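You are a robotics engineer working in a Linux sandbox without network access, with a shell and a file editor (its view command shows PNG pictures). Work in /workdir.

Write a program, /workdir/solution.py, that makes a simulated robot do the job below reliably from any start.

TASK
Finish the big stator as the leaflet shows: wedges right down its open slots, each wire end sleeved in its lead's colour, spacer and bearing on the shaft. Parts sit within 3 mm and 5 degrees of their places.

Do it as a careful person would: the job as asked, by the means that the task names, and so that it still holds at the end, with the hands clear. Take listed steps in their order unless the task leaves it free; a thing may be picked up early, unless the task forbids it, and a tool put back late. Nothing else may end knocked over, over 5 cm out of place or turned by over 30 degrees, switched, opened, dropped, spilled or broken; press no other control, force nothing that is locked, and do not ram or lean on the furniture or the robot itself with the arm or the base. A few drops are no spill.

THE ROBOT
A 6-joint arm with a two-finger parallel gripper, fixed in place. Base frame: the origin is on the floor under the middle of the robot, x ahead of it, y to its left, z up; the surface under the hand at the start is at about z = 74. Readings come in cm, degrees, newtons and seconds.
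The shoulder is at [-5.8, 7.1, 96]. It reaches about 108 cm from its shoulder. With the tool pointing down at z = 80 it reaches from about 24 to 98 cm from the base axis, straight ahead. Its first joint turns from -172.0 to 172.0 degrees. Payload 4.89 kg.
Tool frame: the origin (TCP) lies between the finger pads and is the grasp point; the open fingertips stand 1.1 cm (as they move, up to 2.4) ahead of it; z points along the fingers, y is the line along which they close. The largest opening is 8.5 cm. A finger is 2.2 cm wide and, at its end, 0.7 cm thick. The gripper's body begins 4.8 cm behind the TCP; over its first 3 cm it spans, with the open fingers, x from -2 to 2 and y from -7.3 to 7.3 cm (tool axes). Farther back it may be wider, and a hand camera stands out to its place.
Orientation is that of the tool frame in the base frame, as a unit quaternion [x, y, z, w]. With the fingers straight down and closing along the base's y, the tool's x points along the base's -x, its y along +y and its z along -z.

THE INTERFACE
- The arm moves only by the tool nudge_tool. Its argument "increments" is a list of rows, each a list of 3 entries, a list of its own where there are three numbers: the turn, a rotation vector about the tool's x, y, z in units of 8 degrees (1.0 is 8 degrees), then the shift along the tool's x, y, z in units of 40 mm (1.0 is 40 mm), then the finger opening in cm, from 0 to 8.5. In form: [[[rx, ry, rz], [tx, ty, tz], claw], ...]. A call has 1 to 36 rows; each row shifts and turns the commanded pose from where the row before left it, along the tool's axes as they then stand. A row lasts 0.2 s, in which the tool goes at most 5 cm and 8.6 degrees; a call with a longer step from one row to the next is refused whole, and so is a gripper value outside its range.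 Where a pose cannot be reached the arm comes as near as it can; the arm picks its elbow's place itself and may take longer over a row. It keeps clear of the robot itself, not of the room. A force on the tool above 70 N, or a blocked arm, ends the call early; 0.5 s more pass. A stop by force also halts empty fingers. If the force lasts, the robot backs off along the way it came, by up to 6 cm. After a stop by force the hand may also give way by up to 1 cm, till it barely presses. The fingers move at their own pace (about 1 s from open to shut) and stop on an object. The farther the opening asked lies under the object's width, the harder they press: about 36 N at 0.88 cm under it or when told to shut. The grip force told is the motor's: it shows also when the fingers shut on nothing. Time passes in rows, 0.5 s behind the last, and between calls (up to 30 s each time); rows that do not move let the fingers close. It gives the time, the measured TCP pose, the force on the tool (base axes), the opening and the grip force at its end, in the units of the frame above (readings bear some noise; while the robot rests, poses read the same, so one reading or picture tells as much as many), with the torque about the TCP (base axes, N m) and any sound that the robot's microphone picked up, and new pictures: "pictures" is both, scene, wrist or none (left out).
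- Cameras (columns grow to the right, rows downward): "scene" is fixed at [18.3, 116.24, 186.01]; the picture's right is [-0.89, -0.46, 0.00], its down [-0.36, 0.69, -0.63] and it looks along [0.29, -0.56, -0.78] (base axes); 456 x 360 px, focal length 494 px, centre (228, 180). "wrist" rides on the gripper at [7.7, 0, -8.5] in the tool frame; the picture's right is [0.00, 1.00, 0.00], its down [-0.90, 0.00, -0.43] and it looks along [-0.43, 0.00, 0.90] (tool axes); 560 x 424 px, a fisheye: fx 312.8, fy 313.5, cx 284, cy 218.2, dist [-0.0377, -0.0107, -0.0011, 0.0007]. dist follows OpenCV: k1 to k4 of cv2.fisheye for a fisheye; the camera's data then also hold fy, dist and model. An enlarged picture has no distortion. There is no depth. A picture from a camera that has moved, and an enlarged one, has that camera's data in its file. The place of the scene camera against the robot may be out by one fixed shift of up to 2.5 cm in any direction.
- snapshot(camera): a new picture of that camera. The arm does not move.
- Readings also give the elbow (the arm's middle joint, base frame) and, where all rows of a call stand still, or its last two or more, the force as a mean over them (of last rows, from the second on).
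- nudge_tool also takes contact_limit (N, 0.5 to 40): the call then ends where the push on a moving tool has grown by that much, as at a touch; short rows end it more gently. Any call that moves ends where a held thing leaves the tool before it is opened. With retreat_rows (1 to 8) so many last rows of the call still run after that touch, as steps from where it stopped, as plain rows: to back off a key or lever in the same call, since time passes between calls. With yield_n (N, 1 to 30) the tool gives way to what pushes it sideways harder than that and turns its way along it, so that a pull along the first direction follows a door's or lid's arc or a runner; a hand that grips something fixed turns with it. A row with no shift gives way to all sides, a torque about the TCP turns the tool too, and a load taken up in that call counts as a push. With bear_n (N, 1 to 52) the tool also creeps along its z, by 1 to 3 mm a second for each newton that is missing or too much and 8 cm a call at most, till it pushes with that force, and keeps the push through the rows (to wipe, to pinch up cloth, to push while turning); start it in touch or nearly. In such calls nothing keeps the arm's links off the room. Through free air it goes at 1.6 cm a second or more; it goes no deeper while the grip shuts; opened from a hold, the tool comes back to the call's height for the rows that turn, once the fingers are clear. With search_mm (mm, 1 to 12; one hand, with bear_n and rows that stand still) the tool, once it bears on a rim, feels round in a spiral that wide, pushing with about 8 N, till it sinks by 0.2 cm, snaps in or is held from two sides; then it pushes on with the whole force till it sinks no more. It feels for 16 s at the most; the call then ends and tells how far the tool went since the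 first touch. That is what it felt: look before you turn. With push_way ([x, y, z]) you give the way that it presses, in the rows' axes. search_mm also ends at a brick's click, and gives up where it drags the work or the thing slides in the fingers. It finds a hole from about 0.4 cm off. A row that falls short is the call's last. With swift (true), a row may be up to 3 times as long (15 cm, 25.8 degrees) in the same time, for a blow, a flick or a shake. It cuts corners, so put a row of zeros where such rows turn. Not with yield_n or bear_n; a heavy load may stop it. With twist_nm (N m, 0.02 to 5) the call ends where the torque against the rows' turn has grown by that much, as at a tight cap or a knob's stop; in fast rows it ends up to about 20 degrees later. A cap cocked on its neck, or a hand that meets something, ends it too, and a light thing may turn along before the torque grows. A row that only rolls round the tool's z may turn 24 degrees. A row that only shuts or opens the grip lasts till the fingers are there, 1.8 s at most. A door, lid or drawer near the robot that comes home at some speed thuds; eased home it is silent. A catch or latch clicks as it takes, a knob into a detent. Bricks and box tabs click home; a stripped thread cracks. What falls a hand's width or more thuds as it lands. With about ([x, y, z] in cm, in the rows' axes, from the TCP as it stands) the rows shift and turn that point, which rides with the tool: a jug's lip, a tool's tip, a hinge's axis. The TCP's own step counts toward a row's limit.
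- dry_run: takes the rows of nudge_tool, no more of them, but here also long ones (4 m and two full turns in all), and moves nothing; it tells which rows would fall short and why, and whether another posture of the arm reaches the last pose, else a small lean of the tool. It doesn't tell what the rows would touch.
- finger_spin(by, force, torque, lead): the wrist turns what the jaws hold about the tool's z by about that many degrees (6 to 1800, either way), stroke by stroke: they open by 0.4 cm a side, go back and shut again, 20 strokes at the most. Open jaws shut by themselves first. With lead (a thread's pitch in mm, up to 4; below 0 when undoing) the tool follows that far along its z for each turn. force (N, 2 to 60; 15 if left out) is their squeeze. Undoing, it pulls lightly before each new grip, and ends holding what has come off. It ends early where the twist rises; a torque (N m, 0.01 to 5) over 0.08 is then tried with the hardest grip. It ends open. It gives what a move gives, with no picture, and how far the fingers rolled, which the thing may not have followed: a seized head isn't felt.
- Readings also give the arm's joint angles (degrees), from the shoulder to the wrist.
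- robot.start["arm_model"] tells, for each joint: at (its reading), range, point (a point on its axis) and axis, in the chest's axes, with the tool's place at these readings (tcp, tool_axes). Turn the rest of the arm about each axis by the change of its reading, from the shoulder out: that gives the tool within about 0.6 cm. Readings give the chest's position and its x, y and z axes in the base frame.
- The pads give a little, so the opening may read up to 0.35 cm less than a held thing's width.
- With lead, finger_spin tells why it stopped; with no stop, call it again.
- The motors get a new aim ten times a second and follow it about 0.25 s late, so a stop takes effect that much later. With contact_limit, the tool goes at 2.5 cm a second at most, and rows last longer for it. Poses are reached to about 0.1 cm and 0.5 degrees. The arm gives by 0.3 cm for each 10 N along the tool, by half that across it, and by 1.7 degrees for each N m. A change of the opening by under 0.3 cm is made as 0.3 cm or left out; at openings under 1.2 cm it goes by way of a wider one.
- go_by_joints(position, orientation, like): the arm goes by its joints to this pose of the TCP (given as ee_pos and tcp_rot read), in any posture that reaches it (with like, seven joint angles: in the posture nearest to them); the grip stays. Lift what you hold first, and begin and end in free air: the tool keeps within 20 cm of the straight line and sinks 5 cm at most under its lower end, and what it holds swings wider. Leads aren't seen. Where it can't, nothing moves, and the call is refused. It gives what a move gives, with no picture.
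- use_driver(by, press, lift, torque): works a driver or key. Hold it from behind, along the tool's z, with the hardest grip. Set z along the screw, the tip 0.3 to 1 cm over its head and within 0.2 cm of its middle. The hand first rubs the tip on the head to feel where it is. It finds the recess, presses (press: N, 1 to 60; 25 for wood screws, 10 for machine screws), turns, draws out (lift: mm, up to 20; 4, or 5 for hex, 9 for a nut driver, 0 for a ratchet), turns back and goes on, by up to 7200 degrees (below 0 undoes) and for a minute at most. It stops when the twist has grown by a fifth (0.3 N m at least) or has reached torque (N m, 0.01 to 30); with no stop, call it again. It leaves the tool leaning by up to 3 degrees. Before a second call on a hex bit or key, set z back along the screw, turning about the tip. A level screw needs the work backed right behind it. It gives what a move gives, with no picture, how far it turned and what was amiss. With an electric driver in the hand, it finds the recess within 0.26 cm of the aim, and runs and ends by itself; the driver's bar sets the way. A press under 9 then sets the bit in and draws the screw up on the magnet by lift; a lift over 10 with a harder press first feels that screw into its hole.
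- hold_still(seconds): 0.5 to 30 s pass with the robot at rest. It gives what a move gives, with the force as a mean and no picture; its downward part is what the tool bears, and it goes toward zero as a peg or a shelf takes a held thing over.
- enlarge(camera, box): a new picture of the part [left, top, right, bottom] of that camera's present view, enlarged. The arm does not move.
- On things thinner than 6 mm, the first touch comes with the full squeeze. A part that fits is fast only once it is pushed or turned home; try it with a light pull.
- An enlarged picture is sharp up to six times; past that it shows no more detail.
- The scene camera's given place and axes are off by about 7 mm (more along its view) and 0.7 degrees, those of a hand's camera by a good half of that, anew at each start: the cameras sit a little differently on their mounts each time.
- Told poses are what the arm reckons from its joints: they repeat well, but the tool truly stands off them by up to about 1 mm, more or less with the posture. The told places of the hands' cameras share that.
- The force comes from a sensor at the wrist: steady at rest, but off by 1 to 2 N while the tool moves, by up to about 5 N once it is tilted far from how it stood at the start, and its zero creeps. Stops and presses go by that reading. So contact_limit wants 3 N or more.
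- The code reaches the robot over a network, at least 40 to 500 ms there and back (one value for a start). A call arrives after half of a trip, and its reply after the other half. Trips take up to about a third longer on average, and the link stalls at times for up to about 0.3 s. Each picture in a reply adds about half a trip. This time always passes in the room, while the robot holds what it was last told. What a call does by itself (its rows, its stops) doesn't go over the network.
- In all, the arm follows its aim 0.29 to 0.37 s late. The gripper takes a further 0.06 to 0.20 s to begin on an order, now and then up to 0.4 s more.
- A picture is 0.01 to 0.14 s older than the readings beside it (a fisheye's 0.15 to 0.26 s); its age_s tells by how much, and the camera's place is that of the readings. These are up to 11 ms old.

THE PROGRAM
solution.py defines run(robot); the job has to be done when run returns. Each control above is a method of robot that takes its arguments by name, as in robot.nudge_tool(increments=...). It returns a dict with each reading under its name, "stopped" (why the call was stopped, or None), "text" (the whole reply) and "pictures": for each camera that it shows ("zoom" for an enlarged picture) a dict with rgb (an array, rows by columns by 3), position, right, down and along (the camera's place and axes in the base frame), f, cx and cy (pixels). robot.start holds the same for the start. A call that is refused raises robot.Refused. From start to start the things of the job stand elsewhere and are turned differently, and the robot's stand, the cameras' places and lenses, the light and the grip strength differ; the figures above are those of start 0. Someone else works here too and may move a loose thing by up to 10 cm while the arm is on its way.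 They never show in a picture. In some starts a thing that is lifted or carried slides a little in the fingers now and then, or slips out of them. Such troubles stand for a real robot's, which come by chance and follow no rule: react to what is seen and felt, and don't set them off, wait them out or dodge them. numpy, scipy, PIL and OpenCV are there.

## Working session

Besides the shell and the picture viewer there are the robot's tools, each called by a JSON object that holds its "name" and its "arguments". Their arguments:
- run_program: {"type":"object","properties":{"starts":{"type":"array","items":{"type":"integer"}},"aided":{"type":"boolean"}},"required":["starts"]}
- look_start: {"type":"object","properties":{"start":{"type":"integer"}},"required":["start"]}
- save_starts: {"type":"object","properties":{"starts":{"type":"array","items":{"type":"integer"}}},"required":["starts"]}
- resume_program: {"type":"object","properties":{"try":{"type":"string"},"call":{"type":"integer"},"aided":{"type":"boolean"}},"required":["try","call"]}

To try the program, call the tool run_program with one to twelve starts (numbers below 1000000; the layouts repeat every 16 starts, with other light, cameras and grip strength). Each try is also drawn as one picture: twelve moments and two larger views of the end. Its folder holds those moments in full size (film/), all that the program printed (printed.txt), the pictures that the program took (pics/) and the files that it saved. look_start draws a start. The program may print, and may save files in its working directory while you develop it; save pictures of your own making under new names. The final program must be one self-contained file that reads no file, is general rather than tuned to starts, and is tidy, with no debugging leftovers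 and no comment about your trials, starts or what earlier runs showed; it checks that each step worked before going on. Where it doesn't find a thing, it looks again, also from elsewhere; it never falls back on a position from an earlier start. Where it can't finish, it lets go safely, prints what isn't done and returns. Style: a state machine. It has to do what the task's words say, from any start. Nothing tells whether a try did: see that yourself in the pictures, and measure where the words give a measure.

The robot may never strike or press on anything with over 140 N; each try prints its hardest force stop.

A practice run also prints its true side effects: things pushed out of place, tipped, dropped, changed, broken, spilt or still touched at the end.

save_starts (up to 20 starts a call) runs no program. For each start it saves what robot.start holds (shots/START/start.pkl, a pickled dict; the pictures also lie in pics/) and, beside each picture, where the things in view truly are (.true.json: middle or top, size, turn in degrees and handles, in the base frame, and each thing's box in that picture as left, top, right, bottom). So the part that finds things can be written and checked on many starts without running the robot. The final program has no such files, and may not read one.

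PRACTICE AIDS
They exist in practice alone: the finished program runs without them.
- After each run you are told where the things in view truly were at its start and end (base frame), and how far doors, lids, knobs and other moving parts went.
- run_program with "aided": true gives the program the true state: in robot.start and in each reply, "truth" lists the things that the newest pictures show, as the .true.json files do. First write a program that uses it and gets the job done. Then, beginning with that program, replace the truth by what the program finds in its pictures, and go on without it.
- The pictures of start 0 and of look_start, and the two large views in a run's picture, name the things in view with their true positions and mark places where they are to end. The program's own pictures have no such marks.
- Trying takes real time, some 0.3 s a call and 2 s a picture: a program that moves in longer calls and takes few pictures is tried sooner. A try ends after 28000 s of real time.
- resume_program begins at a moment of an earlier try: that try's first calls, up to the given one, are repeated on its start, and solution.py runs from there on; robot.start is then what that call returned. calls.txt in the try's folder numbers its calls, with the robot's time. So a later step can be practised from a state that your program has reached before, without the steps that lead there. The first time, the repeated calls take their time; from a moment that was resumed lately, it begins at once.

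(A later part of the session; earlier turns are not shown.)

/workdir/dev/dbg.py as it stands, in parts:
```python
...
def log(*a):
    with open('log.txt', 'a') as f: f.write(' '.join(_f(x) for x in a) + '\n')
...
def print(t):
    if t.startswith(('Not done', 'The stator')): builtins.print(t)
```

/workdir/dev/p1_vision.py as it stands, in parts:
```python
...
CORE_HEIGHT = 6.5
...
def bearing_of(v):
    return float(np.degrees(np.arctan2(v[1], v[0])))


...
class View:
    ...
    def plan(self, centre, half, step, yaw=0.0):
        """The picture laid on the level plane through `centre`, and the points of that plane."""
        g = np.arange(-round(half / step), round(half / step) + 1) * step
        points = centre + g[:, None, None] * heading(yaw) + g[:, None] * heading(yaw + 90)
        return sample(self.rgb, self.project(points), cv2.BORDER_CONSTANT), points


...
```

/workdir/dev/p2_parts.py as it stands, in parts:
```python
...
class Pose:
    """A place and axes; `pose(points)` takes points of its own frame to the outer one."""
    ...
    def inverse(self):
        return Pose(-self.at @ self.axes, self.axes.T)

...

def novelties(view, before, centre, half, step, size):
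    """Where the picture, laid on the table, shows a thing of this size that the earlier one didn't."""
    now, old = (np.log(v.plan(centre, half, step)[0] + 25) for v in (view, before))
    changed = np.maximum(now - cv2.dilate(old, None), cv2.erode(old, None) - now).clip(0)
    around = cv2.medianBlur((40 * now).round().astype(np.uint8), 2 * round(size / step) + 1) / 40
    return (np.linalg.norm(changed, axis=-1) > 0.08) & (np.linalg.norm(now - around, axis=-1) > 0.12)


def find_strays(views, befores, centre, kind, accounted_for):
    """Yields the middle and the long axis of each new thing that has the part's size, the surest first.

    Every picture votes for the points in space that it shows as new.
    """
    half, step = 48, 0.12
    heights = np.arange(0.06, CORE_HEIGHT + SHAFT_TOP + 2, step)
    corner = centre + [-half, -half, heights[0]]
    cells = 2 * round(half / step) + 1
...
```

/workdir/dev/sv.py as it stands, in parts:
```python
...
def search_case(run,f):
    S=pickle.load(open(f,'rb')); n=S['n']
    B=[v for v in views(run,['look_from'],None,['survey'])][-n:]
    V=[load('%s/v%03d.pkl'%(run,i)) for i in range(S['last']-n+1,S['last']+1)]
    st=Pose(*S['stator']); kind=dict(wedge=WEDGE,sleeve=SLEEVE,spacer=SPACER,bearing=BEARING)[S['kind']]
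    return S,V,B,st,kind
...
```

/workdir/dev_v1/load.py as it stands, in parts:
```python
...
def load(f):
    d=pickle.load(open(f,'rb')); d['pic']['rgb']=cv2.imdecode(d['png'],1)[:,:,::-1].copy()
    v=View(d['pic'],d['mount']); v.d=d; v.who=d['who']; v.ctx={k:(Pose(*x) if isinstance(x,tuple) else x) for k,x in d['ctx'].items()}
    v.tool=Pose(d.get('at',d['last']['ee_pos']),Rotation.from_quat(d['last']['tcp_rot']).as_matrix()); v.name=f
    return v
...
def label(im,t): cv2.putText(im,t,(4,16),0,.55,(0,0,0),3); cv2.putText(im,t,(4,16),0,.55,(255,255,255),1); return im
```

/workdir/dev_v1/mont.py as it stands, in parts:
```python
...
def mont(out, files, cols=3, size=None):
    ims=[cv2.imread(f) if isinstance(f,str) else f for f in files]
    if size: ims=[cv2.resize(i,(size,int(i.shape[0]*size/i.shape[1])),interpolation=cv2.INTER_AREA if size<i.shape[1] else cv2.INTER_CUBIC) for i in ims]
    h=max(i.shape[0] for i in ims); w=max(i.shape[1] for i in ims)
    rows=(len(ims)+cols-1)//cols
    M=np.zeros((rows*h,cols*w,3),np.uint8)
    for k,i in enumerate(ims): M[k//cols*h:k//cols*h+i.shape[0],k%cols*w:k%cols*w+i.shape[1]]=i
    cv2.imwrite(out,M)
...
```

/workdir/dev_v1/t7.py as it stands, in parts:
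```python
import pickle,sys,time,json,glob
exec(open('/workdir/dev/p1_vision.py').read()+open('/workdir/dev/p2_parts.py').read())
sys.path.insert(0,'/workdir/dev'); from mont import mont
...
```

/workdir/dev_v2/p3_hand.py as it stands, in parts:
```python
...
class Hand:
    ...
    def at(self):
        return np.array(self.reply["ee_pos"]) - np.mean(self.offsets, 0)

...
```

```bash
cd /workdir && sed -n 301,600p dev/p4_job.py; cat dev/dbg.py; cat dev/x7.py; cat dev/x8.py; cat dev/sv.py; cat dev/load.py
```

```text
        hand.travel(hand.within_reach(*hand.viewpoint(rough, 40, bearing_of(rough), 8)))
        overview = hand.look()
        rough = find_stator(overview, rough, 30)
        if rough is None:
            raise Retry("can't find the stator")
        rough = rough - UP * 0.55
        azimuth = bearing_of(rough) + (0, 25, -25)[self.troubles % 3]
        views = []
        for yaw, lean, distance in ((0, 10, 28), (-80, 0, 26), (0, -20, 28), (80, 0, 26)):
            hand.travel(hand.within_reach(*hand.viewpoint(rough + UP, distance, azimuth + yaw, lean)))
            views.append(hand.zoom(np.vstack([circle(rough, 7.3, 12)[0], rough + UP * 9])))
        stator, _ = calibrate(views, rough, 2.0)

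        hand.opening = 0
        hand.travel((stator(UP * (SHAFT_TOP + 5 + finger_reach(0))), azimuth, 0),
                    (stator(UP * (SHAFT_TOP + 1 + finger_reach(0))), azimuth, 0))
        if not hand.feel_down(1.8):
            raise Retry("can't feel the shaft")
        felt = np.r_[stator.at[:2], hand.at[2] - finger_reach(0) - SHAFT_TOP]
        log("  felt", felt[2], stator.at[2])  #dbg
        hand.shift(UP * 3, pace=1)
        self.stator, hand.mount = calibrate(views, felt, 0.01)
        self.table = Table(self.stator, overview.correct(hand.mount))
        leads = read_leads(views, self.stator, self.table.tint)

        self.stations = [hand.viewpoint(self.stator([x, y, -CORE_HEIGHT]), 38, self.stator.yaw + yaw, lean)
                         for x, y, yaw, lean in ((-2, -16, 60, 0), (-2, -22, 0, 15), (-6, -6, -40, -10), (-18, 0, 0, 15),
                                                 (-6, 6, 40, -10), (-2, 24, 0, 15), (-2, 18, -60, 0), (1, 0, 0, 25))]
        self.befores = [self.look_from(stop) for stop in self.stations]
        self.tasks = ([Task(f"wedge at {angle} degrees", WEDGE, angle) for angle in SLOT_ORDER]
                      + [Task("spacer", SPACER), Task("bearing", BEARING)]
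                      + [Task(f"{colour} sleeve", SLEEVE, leads[colour], colour) for colour in SLEEVE_ORDER])
        return self.choose

    def choose(self):
        task = next((task for task in self.tasks if not task.done), None)
        if task is not self.task:
            self.task, self.troubles, self.mislaid = task, 0, False
        return self.find if task and self.troubles < self.MOST_TROUBLES else self.park

    def find(self):
        """Finds the part where it waits: a ring on the table, a wedge or sleeve in its block."""
        kind = self.task.kind
        self.part = self.see_stands(kind).get(self.task.colour) if kind.block else self.locate(kind)
        return self.search if self.part is None or (kind is WEDGE and self.mislaid) else self.pick

    def pick(self):
        """Takes the standing part by its top."""
        hand, table, kind, part = self.hand, self.table, self.task.kind, self.part
        grasp = UP * (kind.height - kind.held)
        table.places.pop(kind, None)
        if kind.block:
            stands = table.places[kind.block](kind.block.stands)
            table.standing[kind.block] &= np.linalg.norm(stands - part.at, axis=1) > 0.5

        def merit(stop):
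            askew = abs(wrap(stop[1] - part.yaw, 180)) * bool(kind.block)
            return self.merit(stop, kind.opening, part.at[2] + kind.height - kind.held) - 0.04 * abs(stop[2]) - 0.02 * askew

        place, yaw, lean = max(((part.at + grasp - pointing_down(yaw, lean)[:, 2] * finger_reach(kind.width), yaw, lean)
                                for yaw in part.yaw + np.arange(0, 360, 180 if kind is WEDGE else 10)
                                for lean in (0, -5, -10, -15, -20, 10, 20)), key=merit)
        grasp = place - part.at
        hand.opening = kind.opening
        self.go(place + UP * (kind.held + 1.5), yaw, lean)

        part = level(part.at, yaw)
        view, image = self.see_part(part)
        if kind.block:
            part, score = stands_at(view, part, kind, 0.35)
        else:
            part, score = seek(view, image, kind.edges, part, *(0.35 * part.axes.T[:2]))
        log("  part", part.at, part.at - self.part.at, score, yaw, lean)  #dbg
        if score < 0.35:
            raise Retry("it isn't where it was")
        hand.settle(part.at + grasp + UP * (kind.held + 0.4))
        if not hand.shift(-UP * (kind.held + 0.4), pace=0.3, contact_limit=5):
            raise Retry("the fingers met something")
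        hand.grip(0)
        if abs(hand.width - kind.width) > 0.2:
            hand.grip(kind.opening)
            raise Retry("it isn't in the fingers")
        self.held, self.rest_lean = hand.pose.inverse() @ part, 50.0 if kind.block else lean
        hand.shift(UP * 3.0, pace=0.3)
        self.see_held(0.15 * part.axes[:, 0], 0.12 * part.axes[:, 1])
        return self.carry

    def search(self):
        """Finds a fallen part by what has changed since the survey, and sees how it lies."""
        table, kind, spare = self.table, self.task.kind, self.part
        if kind is WEDGE:
            self.see_stands(SLEEVE)
        views = [self.look_from(stop) for stop in self.stations]
        self.mouth = self.mouth_on(self.stator)
        log_strays(self)  #dbg
        for middle, axis in find_strays(views, self.befores, table.on_top(self.stator.at), kind, table.holds_part):
            ground, upright = table.level_under(middle), abs(axis[2]) > 0.95
            if spare and ground > table.top:
                continue  # it is easier to take once the block is empty
            if np.linalg.norm((middle - self.mouth.at)[:2]) < 0.25 and (upright or not kind.block):
                return self.seat if kind.push_fit else self.check
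            if kind is SLEEVE and upright and abs(middle[2] - kind.height / 2 - ground) < 0.5:
                self.part = level(np.r_[middle[:2], ground], bearing_of(middle))
                return self.pick
            flat = bool(kind.block) and abs(axis[2]) < 0.15 and abs(middle[2] - ground - 0.3) < 0.4
            self.part = Stray(np.r_[middle[:2], ground] if flat else middle - UP * 0.4, axis, flat)
            return self.gather
        if spare is None:
            self.troubles += 4
            raise Retry("can't find it")
        return self.pick

    def grasps(self, stray):
        """The ways to take a fallen part, each (stop, opening, liking)."""
        kind = self.task.kind
        extent = kind.height / 2 * np.hypot(*stray.axis[:2]) * bool(kind.block)
        along = bearing_of(stray.axis)

        def grasp(ahead, yaw, lean, opening, liking):
            corner = [-np.sign(lean) * FINGER_HALF * bool(kind.block), 0, finger_reach(opening)]
            place = stray.at + ahead * heading(yaw) - pointing_down(yaw, lean) @ corner
            return (place, yaw, lean), opening, liking

        for yaw in along + np.arange(0, 360, 180 if extent > 0.6 else 20):
            if stray.flat:
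                yield grasp(kind.height / 2 - 0.7, yaw, self.FLAT_LEAN, 1.8, 0.6)
            for lean in (0, -15, 15, -30, 30):
                for ahead in np.linspace(-1, 1, 5) * (extent + 0.4 * (lean == 0)):
                    for opening, liking in ((kind.width + 1.3, 0.0), (kind.width + 0.7, -0.35)):
                        yield grasp(ahead, yaw, lean, opening, liking - 0.1 * abs(ahead) - 0.012 * abs(lean))
                if extent > 1.4:
                    yield grasp(0, yaw + 90, lean, kind.height + 1.0, -0.4 - 0.012 * abs(lean))

    def gather(self):
        """Takes up a fallen part: by its end with the tool laid over, else as there is room."""
        hand, kind, stray = self.hand, self.task.kind, self.part
        merits = [(self.merit(stop, opening, stray.at[2] + 0.8), liking) for stop, opening, liking in self.grasps(stray)]
        chance = 0.04 * self.troubles * self.random.random(len(merits))
        choice = int(np.argmax(chance + [merit + liking if merit > 0 else 3 * merit - 2 for merit, liking in merits]))
        (place, yaw, lean), hand.opening, _ = list(self.grasps(stray))[choice]
        log("  grasp", stray.flat, choice, [*merits[choice]], wrap(yaw - bearing_of(stray.axis)), lean, hand.opening)  #dbg
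        self.go(place + UP * 3, yaw, lean)

        if stray.flat:
            view = hand.zoom(circle(stray.at, 3.0, 12)[0])
            seen, score = lies_at(view, level(stray.at, bearing_of(stray.axis)), kind, 0.45)
            log("  lies", seen.at - stray.at, wrap(seen.yaw - bearing_of(stray.axis)), score)  #dbg
            if score < 0.3:
                raise Retry("it isn't where it was")
            stray = Stray(seen.at, seen.axes[:, 0], True)
        (place, yaw, lean), opening, _ = list(self.grasps(stray))[choice]
        hand.travel((place + UP * 2.5, yaw, lean))
        hand.settle(place + UP * 1.5, 0.08)
        hand.feel_down(2.2)
        sunk = UP * (hand.at[2] - place[2])
        log("  touched", sunk[2])  #dbg
        if not stray.flat: hand.zoom(circle(stray.at, 3.0, 12)[0])  #dbg
        hand.grip(0)
        if not hand.holds:
            hand.grip(opening)
            raise Retry("it isn't in the fingers")

        along, side = heading(hand.yaw), heading(hand.yaw + 90)
        on_edge = hand.width < 0.44
        axes = np.stack([-UP, side, along] if on_edge else [side, UP, along], 1)
        middle = stray.at + sunk + UP * (0.3 if on_edge else kind.width / 2)
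        self.held = hand.pose.inverse() @ Pose(middle - along * kind.height / 2, axes)
        self.rest_lean = 50.0 if kind.block and abs(stray.axis[2]) > 0.8 else lean
        hand.shift(UP * 2.0, pace=0.3)
        if lean < self.FLAT_LEAN:
            return self.lay_down
        self.see_held(0.3 * along, 0.15 * side)
        return self.carry

    def lay_down(self):
        """Lays what the fingers hold on a free place of the table."""
        hand = self.hand
        self.troubles += 1
        self.mislaid = True
        place = self.table.free_place(hand.at)
        yaw = bearing_of(place) + (0 if hand.width > 1 else 90)
        tips = pointing_down(yaw, self.rest_lean) @ [0, 0, finger_reach(hand.width)]
        self.go(place - tips + UP * 4, yaw, self.rest_lean)
        hand.feel_down(5.0)
        hand.grip(min(hand.width + 1.2, hand.WIDEST))
        hand.shift(UP * 3)
        return self.choose

    def carry(self):
        """Brings the part upright over its mouth."""
        kind, mouth = self.task.kind, self.mouth_on(self.stator)
        up = self.held.axes[:, 2]
        lean = np.degrees(np.arctan2(up[0], -up[2]))
        yaws = [mouth.yaw]
        if kind is WEDGE:
            yaws = mouth.yaw - bearing_of(pointing_down(0, lean) @ self.held.axes[:, 0]) + np.array([0, 180])
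        stops = [(mouth.at + UP * 2 - pointing_down(yaw, lean) @ self.held.at, yaw, lean) for yaw in yaws]
        self.go(*max(stops, key=lambda stop: self.merit(stop, kind.width, self.stator.at[2] + 6)))
        return self.insert

    def insert(self):
        """Sets the part into its mouth; where it lands on the rim, tries the places round about."""
        hand, kind = self.hand, self.task.kind
        self.mouth = mouth = self.mouth_on(self.see_stator())
        self.see_held()
        entry = mouth.at - hand.axes @ self.held.at
        for step in ((0, 0), (0, 1), (0, -1), (1, 0), (-1, 0), (1, 1), (-1, -1), (1, -1), (-1, 1),
                     (0, 2), (0, -2), (2, 0), (-2, 0)):
            hand.settle(entry + mouth.axes @ np.r_[np.multiply(step, kind.play), 0.3])
            if not hand.holds or hand.press(entry[2] - 0.45, 6 if kind is SLEEVE else 11) < 0.15:
                break
            log("  missed", step)  #dbg
            hand.relax()
            hand.shift(UP * 0.3)
        else:
            raise Retry("it doesn't go in")
        if not hand.holds:
            raise Retry("it slipped out")
        depth = 0.75 if kind.push_fit else mouth.at[2] - self.home.at[2] + 0.1
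        left = hand.press(entry[2] - depth, 13 if kind.push_fit else 5)
        log("  inserted", left)  #dbg
        hand.relax()
        hand.grip(hand.width + 1.0)
        hand.shift(UP * (kind.held + 0.8))
        return self.seat if kind.push_fit else self.check

    def seat(self):
        """Pushes a wedge or the bearing home with the fingertips, and feels that it is."""
        hand, kind = self.hand, self.task.kind
        goal = self.home.at + UP * kind.height
        if kind is WEDGE:
            opening, yaw = 0, self.mouth.yaw + 90
            goal -= 0.5 * heading(yaw)
        else:
            opening, yaw = 1.8, self.mouth.yaw
        goal[2] += finger_reach(opening)
        above = goal + UP * (self.mouth.at[2] - self.home.at[2] + 0.2)
        if np.linalg.norm((hand.at - above)[:2]) > 4 or hand.at[2] > above[2] + 3:
            self.go(above + UP * 2, yaw)
        hand.travel((np.r_[hand.at[:2], above[2] + 2], hand.yaw, hand.lean))
        hand.opening = opening
        hand.travel((above + UP * 2, yaw, 0), (above, yaw, 0))
        hand.settle(above, 0.06)
        hand.press(goal[2], 48)
        if hand.push < 40:
            hand.shift(-UP * 0.3, pace=0.15, rest=2)
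        proud, push = hand.at[2] - goal[2], hand.push
        log("  seated", proud, push)  #dbg
        hand.shift(UP * 3)
        if proud > 0.22:
            self.troubles += 4
            return self.seat if self.troubles < self.MOST_TROUBLES else self.park
        if proud < -0.22 or push < 3:
            raise Retry("it isn't in its place")
        return self.check

    def check(self):
        """Sees that the part sits where it should; where it doesn't show, looks from other sides."""
        hand, kind, home = self.hand, self.task.kind, self.home
        edges = only(kind.edges, lambda z: z > 0.15 - kind.foot)
        hand.shift(UP * 2, pace=1)
        for attempt in range(3):
            if attempt or np.linalg.norm((hand.at - home.at)[:2]) > 4:
                yaw = bearing_of(home.at) + (0, 70, -70)[attempt]
                self.go(np.r_[hand.viewpoint(home.at, 24, yaw, 0)[0][:2], self.cruise], yaw)
            view, image = self.see_part(home)
            pose, score = seek(view, image, edges, home, *(0.18 * home.axes.T[:2]))
            log("  check", pose.at - home.at, score)  #dbg
            if score > kind.plain:
                self.task.done = True
                self.table.fitted.append((kind, home.at))
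                return self.choose
        raise Retry("it isn't in its place")

    def recover(self):
        """Gets the hand clear and empty."""
        hand = self.hand
        self.mislaid = True
        hand.shift(UP * 3)
        if not self.tasks:
            return self.survey if self.troubles < 8 else None
        return self.lay_down if hand.holds else self.choose

    def park(self):
        self.look_at(self.stator([-8, 0, 0]))
        return None


def run(robot):
    Job(robot).run()


# ---- development only
import pickle, sys as _sys
np.set_printoptions(precision=2, suppress=True, linewidth=220)
_LOG = []; _N = [0]; _CTX = {}
def _f(a):
    if isinstance(a, (float, np.floating)): return '%.2f' % a
    if isinstance(a, Pose): return '%s/%s' % (a.at, Rotation.from_matrix(a.axes).as_rotvec(degrees=True).round(1))
    if isinstance(a, list): return str(np.array(a))
    return str(a)
def log(*a):
    with open('log.txt', 'a') as f: f.write(' '.join(_f(x) for x in a) + '\n')
def moved(h, options):
    r = h.reply
    extra = [l for l in r['text'].split('\n') if l and not l.startswith("stops so far") and l.split(':')[0] not in ('time_s','ee_pos','tcp_rot','force','mean force','wrist_torque','gripper_width','finger_force','joint angles','elbow','chest position','chest axes',"joints allow a turn about the tool's z of")]
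    log('     .', '%.0f' % r['time_s'], h.at, 'y%.1f l%.1f' % (h.yaw, h.lean), 'F', np.array(r['force']), 'w', r['gripper_width'], options or '', ' | '.join(extra).replace("the force on the tool changed by as much as was asked; the commanded pose now lies on the row's line","CONTACT")[:110])
def shown(v, h):
    _N[0] += 1; name = 'v%03d' % _N[0]
    who = _sys._getframe(3).f_code.co_name
    ok, jpg = cv2.imencode('.png', v.rgb[:, :, ::-1])
    pic = {k: x for k, x in v.picture.items() if k != 'rgb'}
    pickle.dump(dict(pic=pic, png=jpg, mount=h.mount, who=who, last={k: x for k, x in h.reply.items() if k not in ('pictures', 'arm_model')}, at=h.at, ctx=_ctx()), open(name + '.pkl', 'wb'))
    log('     #', name, who)
    return v
_JOB = [None]
def note(job, state): _JOB[0] = job; _CTX['state'] = state
def _ctx():
    j = _JOB[0]; c = dict(_CTX)
    if j is None: return c
    k = dict(task=j.task and j.task.name, tint=j.table and j.table.tint, stator=j.stator, held=j.held, part=j.part if isinstance(j.part, Pose) else None, mouth=j.mouth)
    c.update({a: (x.at, x.axes) if isinstance(x, Pose) else x for a, x in k.items()})
    return c
_TRUTH = [None]; _ALL = []
def _things(T):
    if isinstance(T, dict): T = T.get('things', sum([v for v in T.values() if isinstance(v, list)], []))
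    return T or []
def log_strays(j):
    seen = {}
    for T in _ALL[-len(j.stations):]:
        for t in _things(T):
            if (j.task.colour + ' ' + j.task.kind.name).strip() in t['name'] and 'block' not in t['name']:
                c = np.array(t['centre'], float)
                if not j.table.holds_part(c[None])[0]: seen.setdefault(tuple(c), [t, 0])[1] += 1
    for c, (t, n) in seen.items(): log('  STRAY', np.array(c), 'tilt', t.get('tilt'), 'yaw', t.get('yaw'), 'views', n, 'polar', list(j.table.polar(np.array(c))))
    pickle.dump(dict(parts=[(k.name, a) for k, a in j.table.parts()], truth=[t for t, n in seen.values()], last=_N[0], n=len(j.stations), kind=j.task.kind.name, stator=(j.stator.at, j.stator.axes)), open('s%03d.pkl' % _N[0], 'wb'))
class _Proxy:
    def __init__(s, r): s._r = r; s.start = r.start; s.Refused = r.Refused
    def __getattr__(s, k):
        f = getattr(s._r, k)
        def g(**a):
            o = f(**a)
            if k in ('snapshot', 'enlarge'): _TRUTH[0] = o.get('truth'); _ALL.append(o.get('truth'))
            return o
        return g
def truth_near(h, pose, name):
    T = _TRUTH[0]
    if not T: return
    if isinstance(T, dict): T = T.get('things', sum([v for v in T.values() if isinstance(v, list)], []))
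    T = [t for t in T if name in t['name'] and 'block' not in t['name']]
    if not T: return log('  truth none')
    t = min(T, key=lambda t: np.linalg.norm(np.array(t['centre']) - pose.at))
    log('  truth', pose.inverse()(np.array(t['centre'])), 'tilt', t.get('tilt'), 'yaw', t.get('yaw'))
_run = run
def run(robot): _run(_Proxy(robot))
import builtins
def print(t):
    if t.startswith(('Not done', 'The stator')): builtins.print(t)

# ---- harness: drops parts on purpose
_carry = Job.carry; _H = dict(n={}, rng=None)
P_STATOR, DROPS = 0.35, 1
def carry(self):
    hand = self.hand
    if _H['rng'] is None: _H['rng'] = np.random.default_rng(int(abs(self.hand.mount[0]) * 1e6))
    rng = _H['rng']; n = _H['n'].get(self.task.name, 0)
    if n >= DROPS or (self.task.kind is WEDGE and rng.random() < 0.35): 
        _H['n'][self.task.name] = 99
        return _carry(self)
    _H['n'][self.task.name] = n + 1
    mouth = self.mouth_on(self.stator); u = rng.random()
    tip = (hand.pose @ self.held).at
    if u < P_STATOR:
        a = self.table.polar(mouth.at)[1] if self.task.kind.block else self.table.polar(hand.at)[1]
        at = self.stator(rng.uniform(self.table.polar(mouth.at)[0], 8.0) * heading(a + rng.normal(0, 3))); at[2] = mouth.at[2] + rng.uniform(2, 4)
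    elif u < P_STATOR + 0.35:
        at = tip + rng.uniform(0.5, 6) * unit((self.stator.at - tip) * [1, 1, 0]); at[2] = self.stator.at[2] + rng.uniform(0, 4)
    else:
        at = self.stator(rng.uniform(11, 20) * heading(rng.uniform(80, 280))); at[2] = self.stator.at[2] + rng.uniform(2, 6)
    self.go(at + hand.at - tip, hand.yaw, hand.lean)
    log('  DROP', at, list(self.table.polar(at)))
    v = rng.normal(0, 0.5, 3) * [1, 1, 0]
    hand.opening = hand.width + 0.6
    hand.shift(v * 3, pace=np.linalg.norm(v) + .01, rest=4); hand.grip(0)
    raise Retry('dropped')
Job.carry = carry

# ---- harness: only drops parts and dumps searches
def run(robot):
    j = Job(_Proxy(robot)); note(j, 'survey'); j.survey(); hand = j.hand
    rng = np.random.default_rng(int(abs(hand.mount[0]) * 1e6)); k = 0; used = []
    for task in j.tasks:
        j.task = task; note(j, 'find'); j.troubles = 0
        if task.kind is WEDGE and task.angle in (150, 210): continue
        try:
            if j.find() != j.pick: continue
            j.pick()
        except Retry: hand.shift(UP * 3); continue
        mouth = j.mouth_on(j.stator); tip = (hand.pose @ j.held).at
        for _ in range(50):
            u = rng.random()
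            if u < 0.5:
                a = j.table.polar(mouth.at)[1] if task.kind.block else j.table.polar(hand.at)[1]
                at = j.stator(rng.uniform(j.table.polar(mouth.at)[0] - .5, 7.3 if task.kind.block else 6) * heading(a + rng.normal(0, 3))); at[2] = mouth.at[2] + rng.uniform(2, 4)
            elif u < 0.8:
                at = tip + rng.uniform(0.5, 6) * unit((j.stator.at - tip) * [1, 1, 0]); at[2] = j.stator.at[2] + rng.uniform(0, 4)
            else:
                at = j.stator(rng.uniform(9, 20) * heading(rng.uniform(80, 280))); at[2] = j.stator.at[2] + rng.uniform(2, 6)
            if all(np.linalg.norm((at - p)[:2]) > 3 for p in used): break
        used.append(at)
        try: j.go(at + hand.at - tip, hand.yaw, hand.lean)
        except Retry: pass
        v = rng.normal(0, 0.4, 3) * [1, 1, 0]
        hand.opening = hand.width + 0.6
        hand.shift(v * 3, pace=np.linalg.norm(v) + .01, rest=4); hand.grip(0); hand.shift(UP * 3)
        k += 1
        if k % 2 == 0:
            note(j, 'search')
            for stop in j.stations: j.look_from(stop)
            seen = {}
            for T in _ALL[-len(j.stations):]:
                for t in _things(T):
                    if any(n in t['name'] for n in ('wedge', 'sleeve', 'spacer', 'bearing')) and 'block' not in t['name']: seen.setdefault(tuple(t['centre']), [t, 0])[1] += 1
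            pickle.dump(dict(parts=[(q.name, a) for q, a in j.table.parts()], blocks={b.name: (j.table.places[b].at, j.table.places[b].axes) for b in BLOCKS}, truth=[dict(t, n=n) for t, n in seen.values()], last=_N[0], n=len(j.stations), kind=task.kind.name, stator=(j.stator.at, j.stator.axes)), open('s%03d.pkl' % _N[0], 'wb'))
# sv.py run index [half]: novelty maps of a search round the true stray
exec(open('/workdir/dev/load.py').read())
def search_case(run,f):
    S=pickle.load(open(f,'rb')); n=S['n']
    B=[v for v in views(run,['look_from'],None,['survey'])][-n:]
    V=[load('%s/v%03d.pkl'%(run,i)) for i in range(S['last']-n+1,S['last']+1)]
    st=Pose(*S['stator']); kind=dict(wedge=WEDGE,sleeve=SLEEVE,spacer=SPACER,bearing=BEARING)[S['kind']]
    return S,V,B,st,kind
if __name__=='__main__':
    run=sys.argv[1]; f=sorted(glob.glob(run+'/s[0-9]*.pkl'))[int(sys.argv[2])]; half=float(sys.argv[3]) if len(sys.argv)>3 else 12
    S,V,B,st,kind=search_case(run,f); top=st.at[2]-CORE_HEIGHT
    t=np.array(S['truth'][0]['centre']) if S['truth'] else st.at; print(f,S['truth'][:1])
    ims=[]; ims2=[]
    for v,b in zip(V,B):
        c=v.at+(t-v.at)*(v.at[2]-top)/(v.at[2]-t[2])
        print((v.at-b.at).round(2),Rotation.from_matrix(v.axes.T@b.axes).as_rotvec(degrees=True).round(2),end=' | ')
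        im=v.plan(c,half,.12)[0].astype(np.uint8)[:,:,::-1].copy(); n=novelties(v,b,c,half,.12,max(kind.width,1.))
        ims.append(im.copy()); im[n]=(255,0,255); ims2.append(im)
    mont('/workdir/m.png',ims+ims2,len(V),240)
import pickle,sys,glob,os,time
exec(''.join(open('/workdir/dev/'+f).read() for f in ('p1_vision.py','p2_parts.py','p3_hand.py')))
sys.path.insert(0,'/workdir/dev'); from mont import mont
np.set_printoptions(precision=2,suppress=True,linewidth=200)
def log(*a): pass
def load(f):
    d=pickle.load(open(f,'rb')); d['pic']['rgb']=cv2.imdecode(d['png'],1)[:,:,::-1].copy()
    v=View(d['pic'],d['mount']); v.d=d; v.who=d['who']; v.ctx={k:(Pose(*x) if isinstance(x,tuple) else x) for k,x in d['ctx'].items()}
    v.tool=Pose(d.get('at',d['last']['ee_pos']),Rotation.from_quat(d['last']['tcp_rot']).as_matrix()); v.name=f
    return v
def views(run,who=None,task=None,state=None):
    for f in sorted(glob.glob(run+'/v*.pkl')):
        d=pickle.load(open(f,'rb'))
        if (who is None or d['who'] in who) and (task is None or task in (d['ctx'].get('task') or '')) and (state is None or d['ctx'].get('state') in state): yield load(f)
def bgr(v): return v.rgb[:,:,::-1].copy()
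def dots(im,px,c=(0,0,255),r=1):
    for u in np.reshape(px,(-1,2)): cv2.circle(im,(int((u[0]-.5)*16),int((u[1]-.5)*16)),r*16,c,-1,cv2.LINE_AA,4)
def label(im,t): cv2.putText(im,t,(4,16),0,.55,(0,0,0),3); cv2.putText(im,t,(4,16),0,.55,(255,255,255),1); return im
```

```bash
cd /workdir && ls runs | tail -30 && ls runs/025_start28/s*.pkl
```

```text
016_start0
017_start0
018_start0
019_start16
019_start17
019_start18
019_start19
019_start20
019_start21
020_start16
020_start17
020_start18
020_start22
020_start23
020_start24
020_start25
020_start26
021_start18
022_start27
022_start28
022_start29
022_start30
022_start31
022_start32
023_start28
024_start28
025_start28
025_start30
025_start33
025_start34
runs/025_start28/s030.pkl
runs/025_start28/s046.pkl
runs/025_start28/s062.pkl
runs/025_start28/s076.pkl
runs/025_start28/s092.pkl
runs/025_start28/s108.pkl
```

```bash
cd /workdir && cat > dev/t20.py <<'EOF'
__name__='x'
exec(open('/workdir/dev/sv.py').read())
for run in sorted(glob.glob('/workdir/runs/025_start*')):
    f=sorted(glob.glob(run+'/s[0-9]*.pkl'))[-1]
    S=pickle.load(open(f,'rb')); st=Pose(*S['stator'])
    print(run, st.at, st.yaw)
    for t in S['truth']:
        c=np.array(t['centre'],float); o=st.inverse()(c)
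        print('  ',t['name'][:22].ljust(22),c,'r %.1f a %.0f'%(np.hypot(*o[:2]),bearing_of(o)%360),'tilt',t.get('tilt'),'yaw',t.get('yaw'),'n',t['n'], t.get('size'))
EOF
python3 dev/t20.py
```

```text
/workdir/runs/025_start28 [69.44 36.46 80.55] 0.10554884494268084
   slot wedge             [71.4 26.  74.1] r 10.6 a 280 tilt 90 yaw -50.0 n 8 [0.3, 0.6, 3.2]
   slot wedge             [60.9 35.  74.1] r 8.7 a 190 tilt 90 yaw -104.0 n 8 [0.3, 0.6, 3.2]
   slot wedge             [63.7 27.4 75.6] r 10.7 a 238 tilt 0 yaw -107.0 n 6 [0.3, 0.6, 3.2]
   slot wedge             [55.7 36.6 75.6] r 13.7 a 179 tilt 0 yaw -107.0 n 5 [0.3, 0.6, 3.2]
   red sleeve             [67.9 40.9 82.9] r 4.7 a 109 tilt 0 yaw -86.0 n 8 [0.6, 0.6, 3.4]
   blue sleeve            [72.1 19.8 74.3] r 16.9 a 279 tilt 90 yaw 148.0 n 8 [0.6, 0.6, 3.4]
   yellow sleeve          [62.4 50.8 75.7] r 16.0 a 116 tilt 0 yaw -84.0 n 8 [0.6, 0.6, 3.4]
   brass spacer           [59.3 42.4 74.5] r 11.8 a 150 tilt 0 yaw -171.0 n 8 [2.3, 2.3, 1.0]
   sealed bearing         [70.9 33.7 81.9] r 3.1 a 298 tilt 0 yaw 43.0 n 8 [4.2, 4.2, 1.3]
   slot wedge             [60.4 56.5 76.2] r 22.0 a 114 tilt 0 yaw -107.0 n 6 [0.3, 0.6, 3.2]
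   slot wedge             [59.  65.7 75.7] r 31.0 a 110 tilt 90 yaw 180.0 n 6 [0.3, 0.6, 3.2]
   slot wedge             [55.6 58.  76.2] r 25.6 a 123 tilt 0 yaw -107.0 n 6 [0.3, 0.6, 3.2]
   slot wedge             [88.  46.8 74.3] r 21.2 a 29 tilt 90 yaw 175.0 n 6 [0.3, 0.6, 3.2]
   black sleeve           [69.1 49.5 75.7] r 13.0 a 91 tilt 0 yaw -85.0 n 7 [0.6, 0.6, 3.4]
/workdir/runs/025_start30 [64.43 36.48 80.5 ] -0.0071629783015314434
   slot wedge             [61.9 24.5 74.1] r 12.2 a 258 tilt 90 yaw 118.0 n 7 [0.3, 0.6, 3.2]
   slot wedge             [58.5 65.5 76.2] r 29.6 a 102 tilt 0 yaw -122.0 n 5 [0.3, 0.6, 3.2]
   slot wedge             [61.3 30.3 74.3] r 6.9 a 243 tilt 90 yaw -102.0 n 4 [0.3, 0.6, 3.2]
   slot wedge             [64.  52.5 74.1] r 16.0 a 92 tilt 90 yaw 165.0 n 8 [0.3, 0.6, 3.2]
   slot wedge             [66.6 16.4 74.1] r 20.2 a 276 tilt 90 yaw 119.0 n 7 [0.3, 0.6, 3.2]
   red sleeve             [57.4 21.4 77.3] r 16.6 a 245 tilt 0 yaw -94.0 n 8 [0.6, 0.6, 3.4]
   blue sleeve            [59.6 48.2 74.3] r 12.7 a 112 tilt 90 yaw -107.0 n 8 [0.6, 0.6, 3.4]
   yellow sleeve          [57.  33.8 74.3] r 7.9 a 200 tilt 90 yaw -91.0 n 8 [0.6, 0.6, 3.4]
   black sleeve           [59.5 19.2 77.3] r 18.0 a 254 tilt 0 yaw -60.0 n 8 [0.6, 0.6, 3.4]
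   brass spacer           [66.4 35.4 81.7] r 2.2 a 331 tilt 90 yaw 45.0 n 8 [2.3, 2.3, 1.0]
   sealed bearing         [50.3 16.3 74.6] r 24.6 a 235 tilt 180 yaw 137.0 n 8 [4.2, 4.2, 1.3]
   slot wedge             [52.3 37.3 74.3] r 12.2 a 176 tilt 90 yaw -98.0 n 6 [0.3, 0.6, 3.2]
   slot wedge             [56.6 62.5 76.2] r 27.2 a 107 tilt 0 yaw -122.0 n 4 [0.3, 0.6, 3.2]
   slot wedge             [55.3 50.  74.1] r 16.3 a 124 tilt 90 yaw 109.0 n 7 [0.3, 0.6, 3.2]
/workdir/runs/025_start33 [74.55 26.4  80.54] -0.012621555794301036
   slot wedge             [77.2 40.4 76.2] r 14.2 a 79 tilt 8 yaw -100.0 n 8 [0.3, 0.6, 3.2]
   slot wedge             [75.9 31.8 81.6] r 5.6 a 76 tilt 90 yaw -100.0 n 8 [0.3, 0.6, 3.2]
   slot wedge             [75.8 40.2 75.7] r 13.9 a 85 tilt 90 yaw 115.0 n 8 [0.3, 0.6, 3.2]
   slot wedge             [72.8 44.7 76.2] r 18.4 a 95 tilt 0 yaw -100.0 n 8 [0.3, 0.6, 3.2]
   slot wedge             [67.6 14.2 74.1] r 14.0 a 240 tilt 90 yaw -113.0 n 8 [0.3, 0.6, 3.2]
   slot wedge             [72.5 18.5 74.1] r 8.2 a 255 tilt 90 yaw -140.0 n 8 [0.3, 0.6, 3.2]
   slot wedge             [65.7 37.9 74.1] r 14.5 a 128 tilt 90 yaw 165.0 n 8 [0.3, 0.6, 3.2]
   slot wedge             [68.6 26.8 81.4] r 6.0 a 176 tilt 90 yaw 127.0 n 8 [0.3, 0.6, 3.2]
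   red sleeve             [69.6 44.9 75.7] r 19.1 a 105 tilt 0 yaw -100.0 n 8 [0.6, 0.6, 3.4]
   blue sleeve            [66.8 -2.3 77.3] r 29.7 a 255 tilt 0 yaw -96.0 n 8 [0.6, 0.6, 3.4]
   yellow sleeve          [67.3  7.2 77.3] r 20.5 a 249 tilt 0 yaw -96.0 n 8 [0.6, 0.6, 3.4]
   black sleeve           [66.5 -0.4 77.3] r 28.0 a 253 tilt 0 yaw -96.0 n 8 [0.6, 0.6, 3.4]
   brass spacer           [ 92.8 -56.1  75.2] r 84.5 a 282 tilt 90 yaw 103.0 n 8 [2.3, 2.3, 1.0]
   sealed bearing         [79.3 16.1 74.6] r 11.3 a 295 tilt 0 yaw -90.0 n 8 [4.2, 4.2, 1.3]
/workdir/runs/025_start34 [69.49 31.58 80.61] 0.1260837655984111
   slot wedge             [70.5 43.5 74.1] r 12.0 a 85 tilt 90 yaw 175.0 n 8 [0.3, 0.6, 3.2]
   slot wedge             [66.4 43.2 74.1] r 12.0 a 105 tilt 90 yaw -69.0 n 8 [0.3, 0.6, 3.2]
   slot wedge             [64.5 40.6 74.1] r 10.3 a 119 tilt 90 yaw -27.0 n 8 [0.3, 0.6, 3.2]
   slot wedge             [69.6 47.3 74.1] r 15.7 a 89 tilt 90 yaw 113.0 n 8 [0.3, 0.6, 3.2]
   slot wedge             [72.5 62.8 76.2] r 31.4 a 84 tilt 0 yaw -70.0 n 8 [0.3, 0.6, 3.2]
   slot wedge             [73.8 59.5 76.2] r 28.3 a 81 tilt 0 yaw -70.0 n 8 [0.3, 0.6, 3.2]
   slot wedge             [61.4 22.  74.1] r 12.5 a 230 tilt 90 yaw -127.0 n 8 [0.3, 0.6, 3.2]
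   red sleeve             [56.4 37.6 74.3] r 14.4 a 155 tilt 90 yaw 3.0 n 8 [0.6, 0.6, 3.4]
   blue sleeve            [68.1 30.8 80.8] r 1.6 a 209 tilt 90 yaw -131.0 n 8 [0.6, 0.6, 3.4]
   yellow sleeve          [57.4 16.8 77.3] r 19.1 a 231 tilt 0 yaw -125.0 n 8 [0.6, 0.6, 3.4]
   black sleeve           [68.3 27.4 82.9] r 4.3 a 254 tilt 0 yaw -143.0 n 8 [0.6, 0.6, 3.4]
   brass spacer           [78.3 11.3 74.5] r 22.1 a 293 tilt 0 yaw 62.0 n 8 [2.3, 2.3, 1.0]
   sealed bearing         [67.8  7.7 74.6] r 23.9 a 266 tilt 0 yaw 5.0 n 8 [4.2, 4.2, 1.3]
   slot wedge             [71.7 40.1 74.1] r 8.8 a 75 tilt 90 yaw 50.0 n 5 [0.3, 0.6, 3.2]
```

```bash
cd /workdir && python3 - <<'EOF'
import re
p='dev/p2_parts.py'; s=open(p).read()
old=s[s.index('def novelties'):s.index('def find_strays')]
new='''def novelties(view, before, centre, half, step, size):
    """Where the picture, laid on the table, shows a thing of this size that the earlier one didn't."""
    now, old = (v.plan(centre, half, step)[0] for v in (view, before))
    for c in range(3):
        shades = [np.r_[0, np.percentile(v.rgb[..., c], np.arange(2, 99, 8)), 255] for v in (before, view)]
        old[..., c] = np.interp(old[..., c], *shades)
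    now, old = np.log(now + 25), np.log(old + 25)
    changed = np.maximum(now - cv2.dilate(old, None), cv2.erode(old, None) - now).clip(0)
    around = cv2.medianBlur((40 * now).round().astype(np.uint8), 2 * round(size / step) + 1) / 40
    return (np.linalg.norm(changed, axis=-1) > 0.08) & (np.linalg.norm(now - around, axis=-1) > 0.12)


'''
s=s.replace(old,new); open(p,'w').write(s)
EOF
cat > dev/t21.py <<'EOF'
# novelty maps, whole table
__name__='x'
exec(open('/workdir/dev/sv.py').read())
run=sys.argv[1]; f=sorted(glob.glob(run+'/s[0-9]*.pkl'))[int(sys.argv[2])]
S,V,B,st,kind=search_case(run,f); top=st.at[2]-CORE_HEIGHT
c=np.r_[st.at[:2],top]+[-4,0,0]; ims=[]
for v,b in zip(V,B):
    im=v.plan(c,28,.12)[0].astype(np.uint8)[:,:,::-1].copy(); n=novelties(v,b,c,28,.12,1.)
    im[n]=(255,0,255); ims.append(im[::-1,::-1].copy())
mont('/workdir/m.png',ims,4,470)
EOF
python3 dev/t21.py runs/025_start33 -1
```

```text
(no output)
```

View /workdir/m.png

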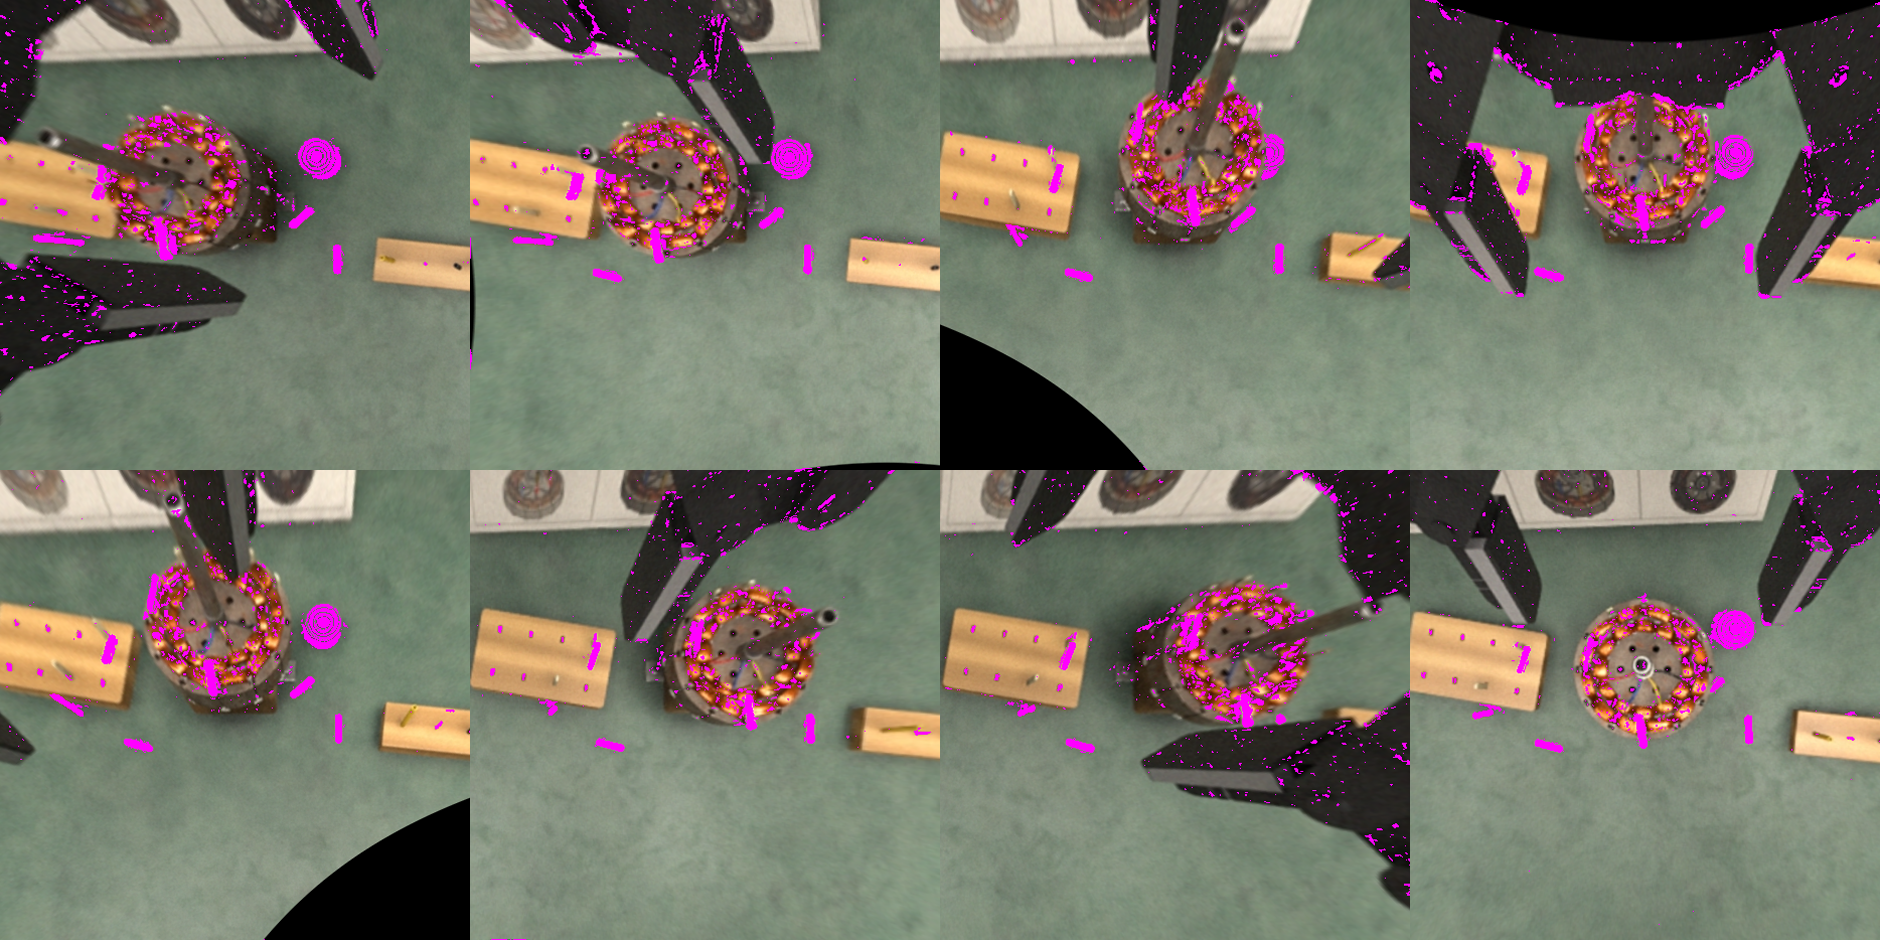

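```bash
cd /workdir && cat > dev/t22.py <<'EOF'
__name__='x'
exec(open('/workdir/dev/sv.py').read())
ims=[]
for run in sorted(glob.glob('/workdir/runs/025_start*')):
  for f in sorted(glob.glob(run+'/s[0-9]*.pkl')):
    S,V,B,st,kind=search_case(run,f); top=st.at[2]-CORE_HEIGHT
    v,b=V[-1],B[-1]
    c=np.r_[st.at[:2],top]
    im=v.plan(c,12,.12)[0].astype(np.uint8)[:,:,::-1].copy(); n=novelties(v,b,c,12,.12,1.)
    im[n]=(255,0,255); ims.append(label(im[::-1,::-1].copy(),run[-2:]+f[-8:-4]))
mont('/workdir/m.png',ims,7,250)
EOF
python3 dev/t22.py
```

```text
(no output)
```

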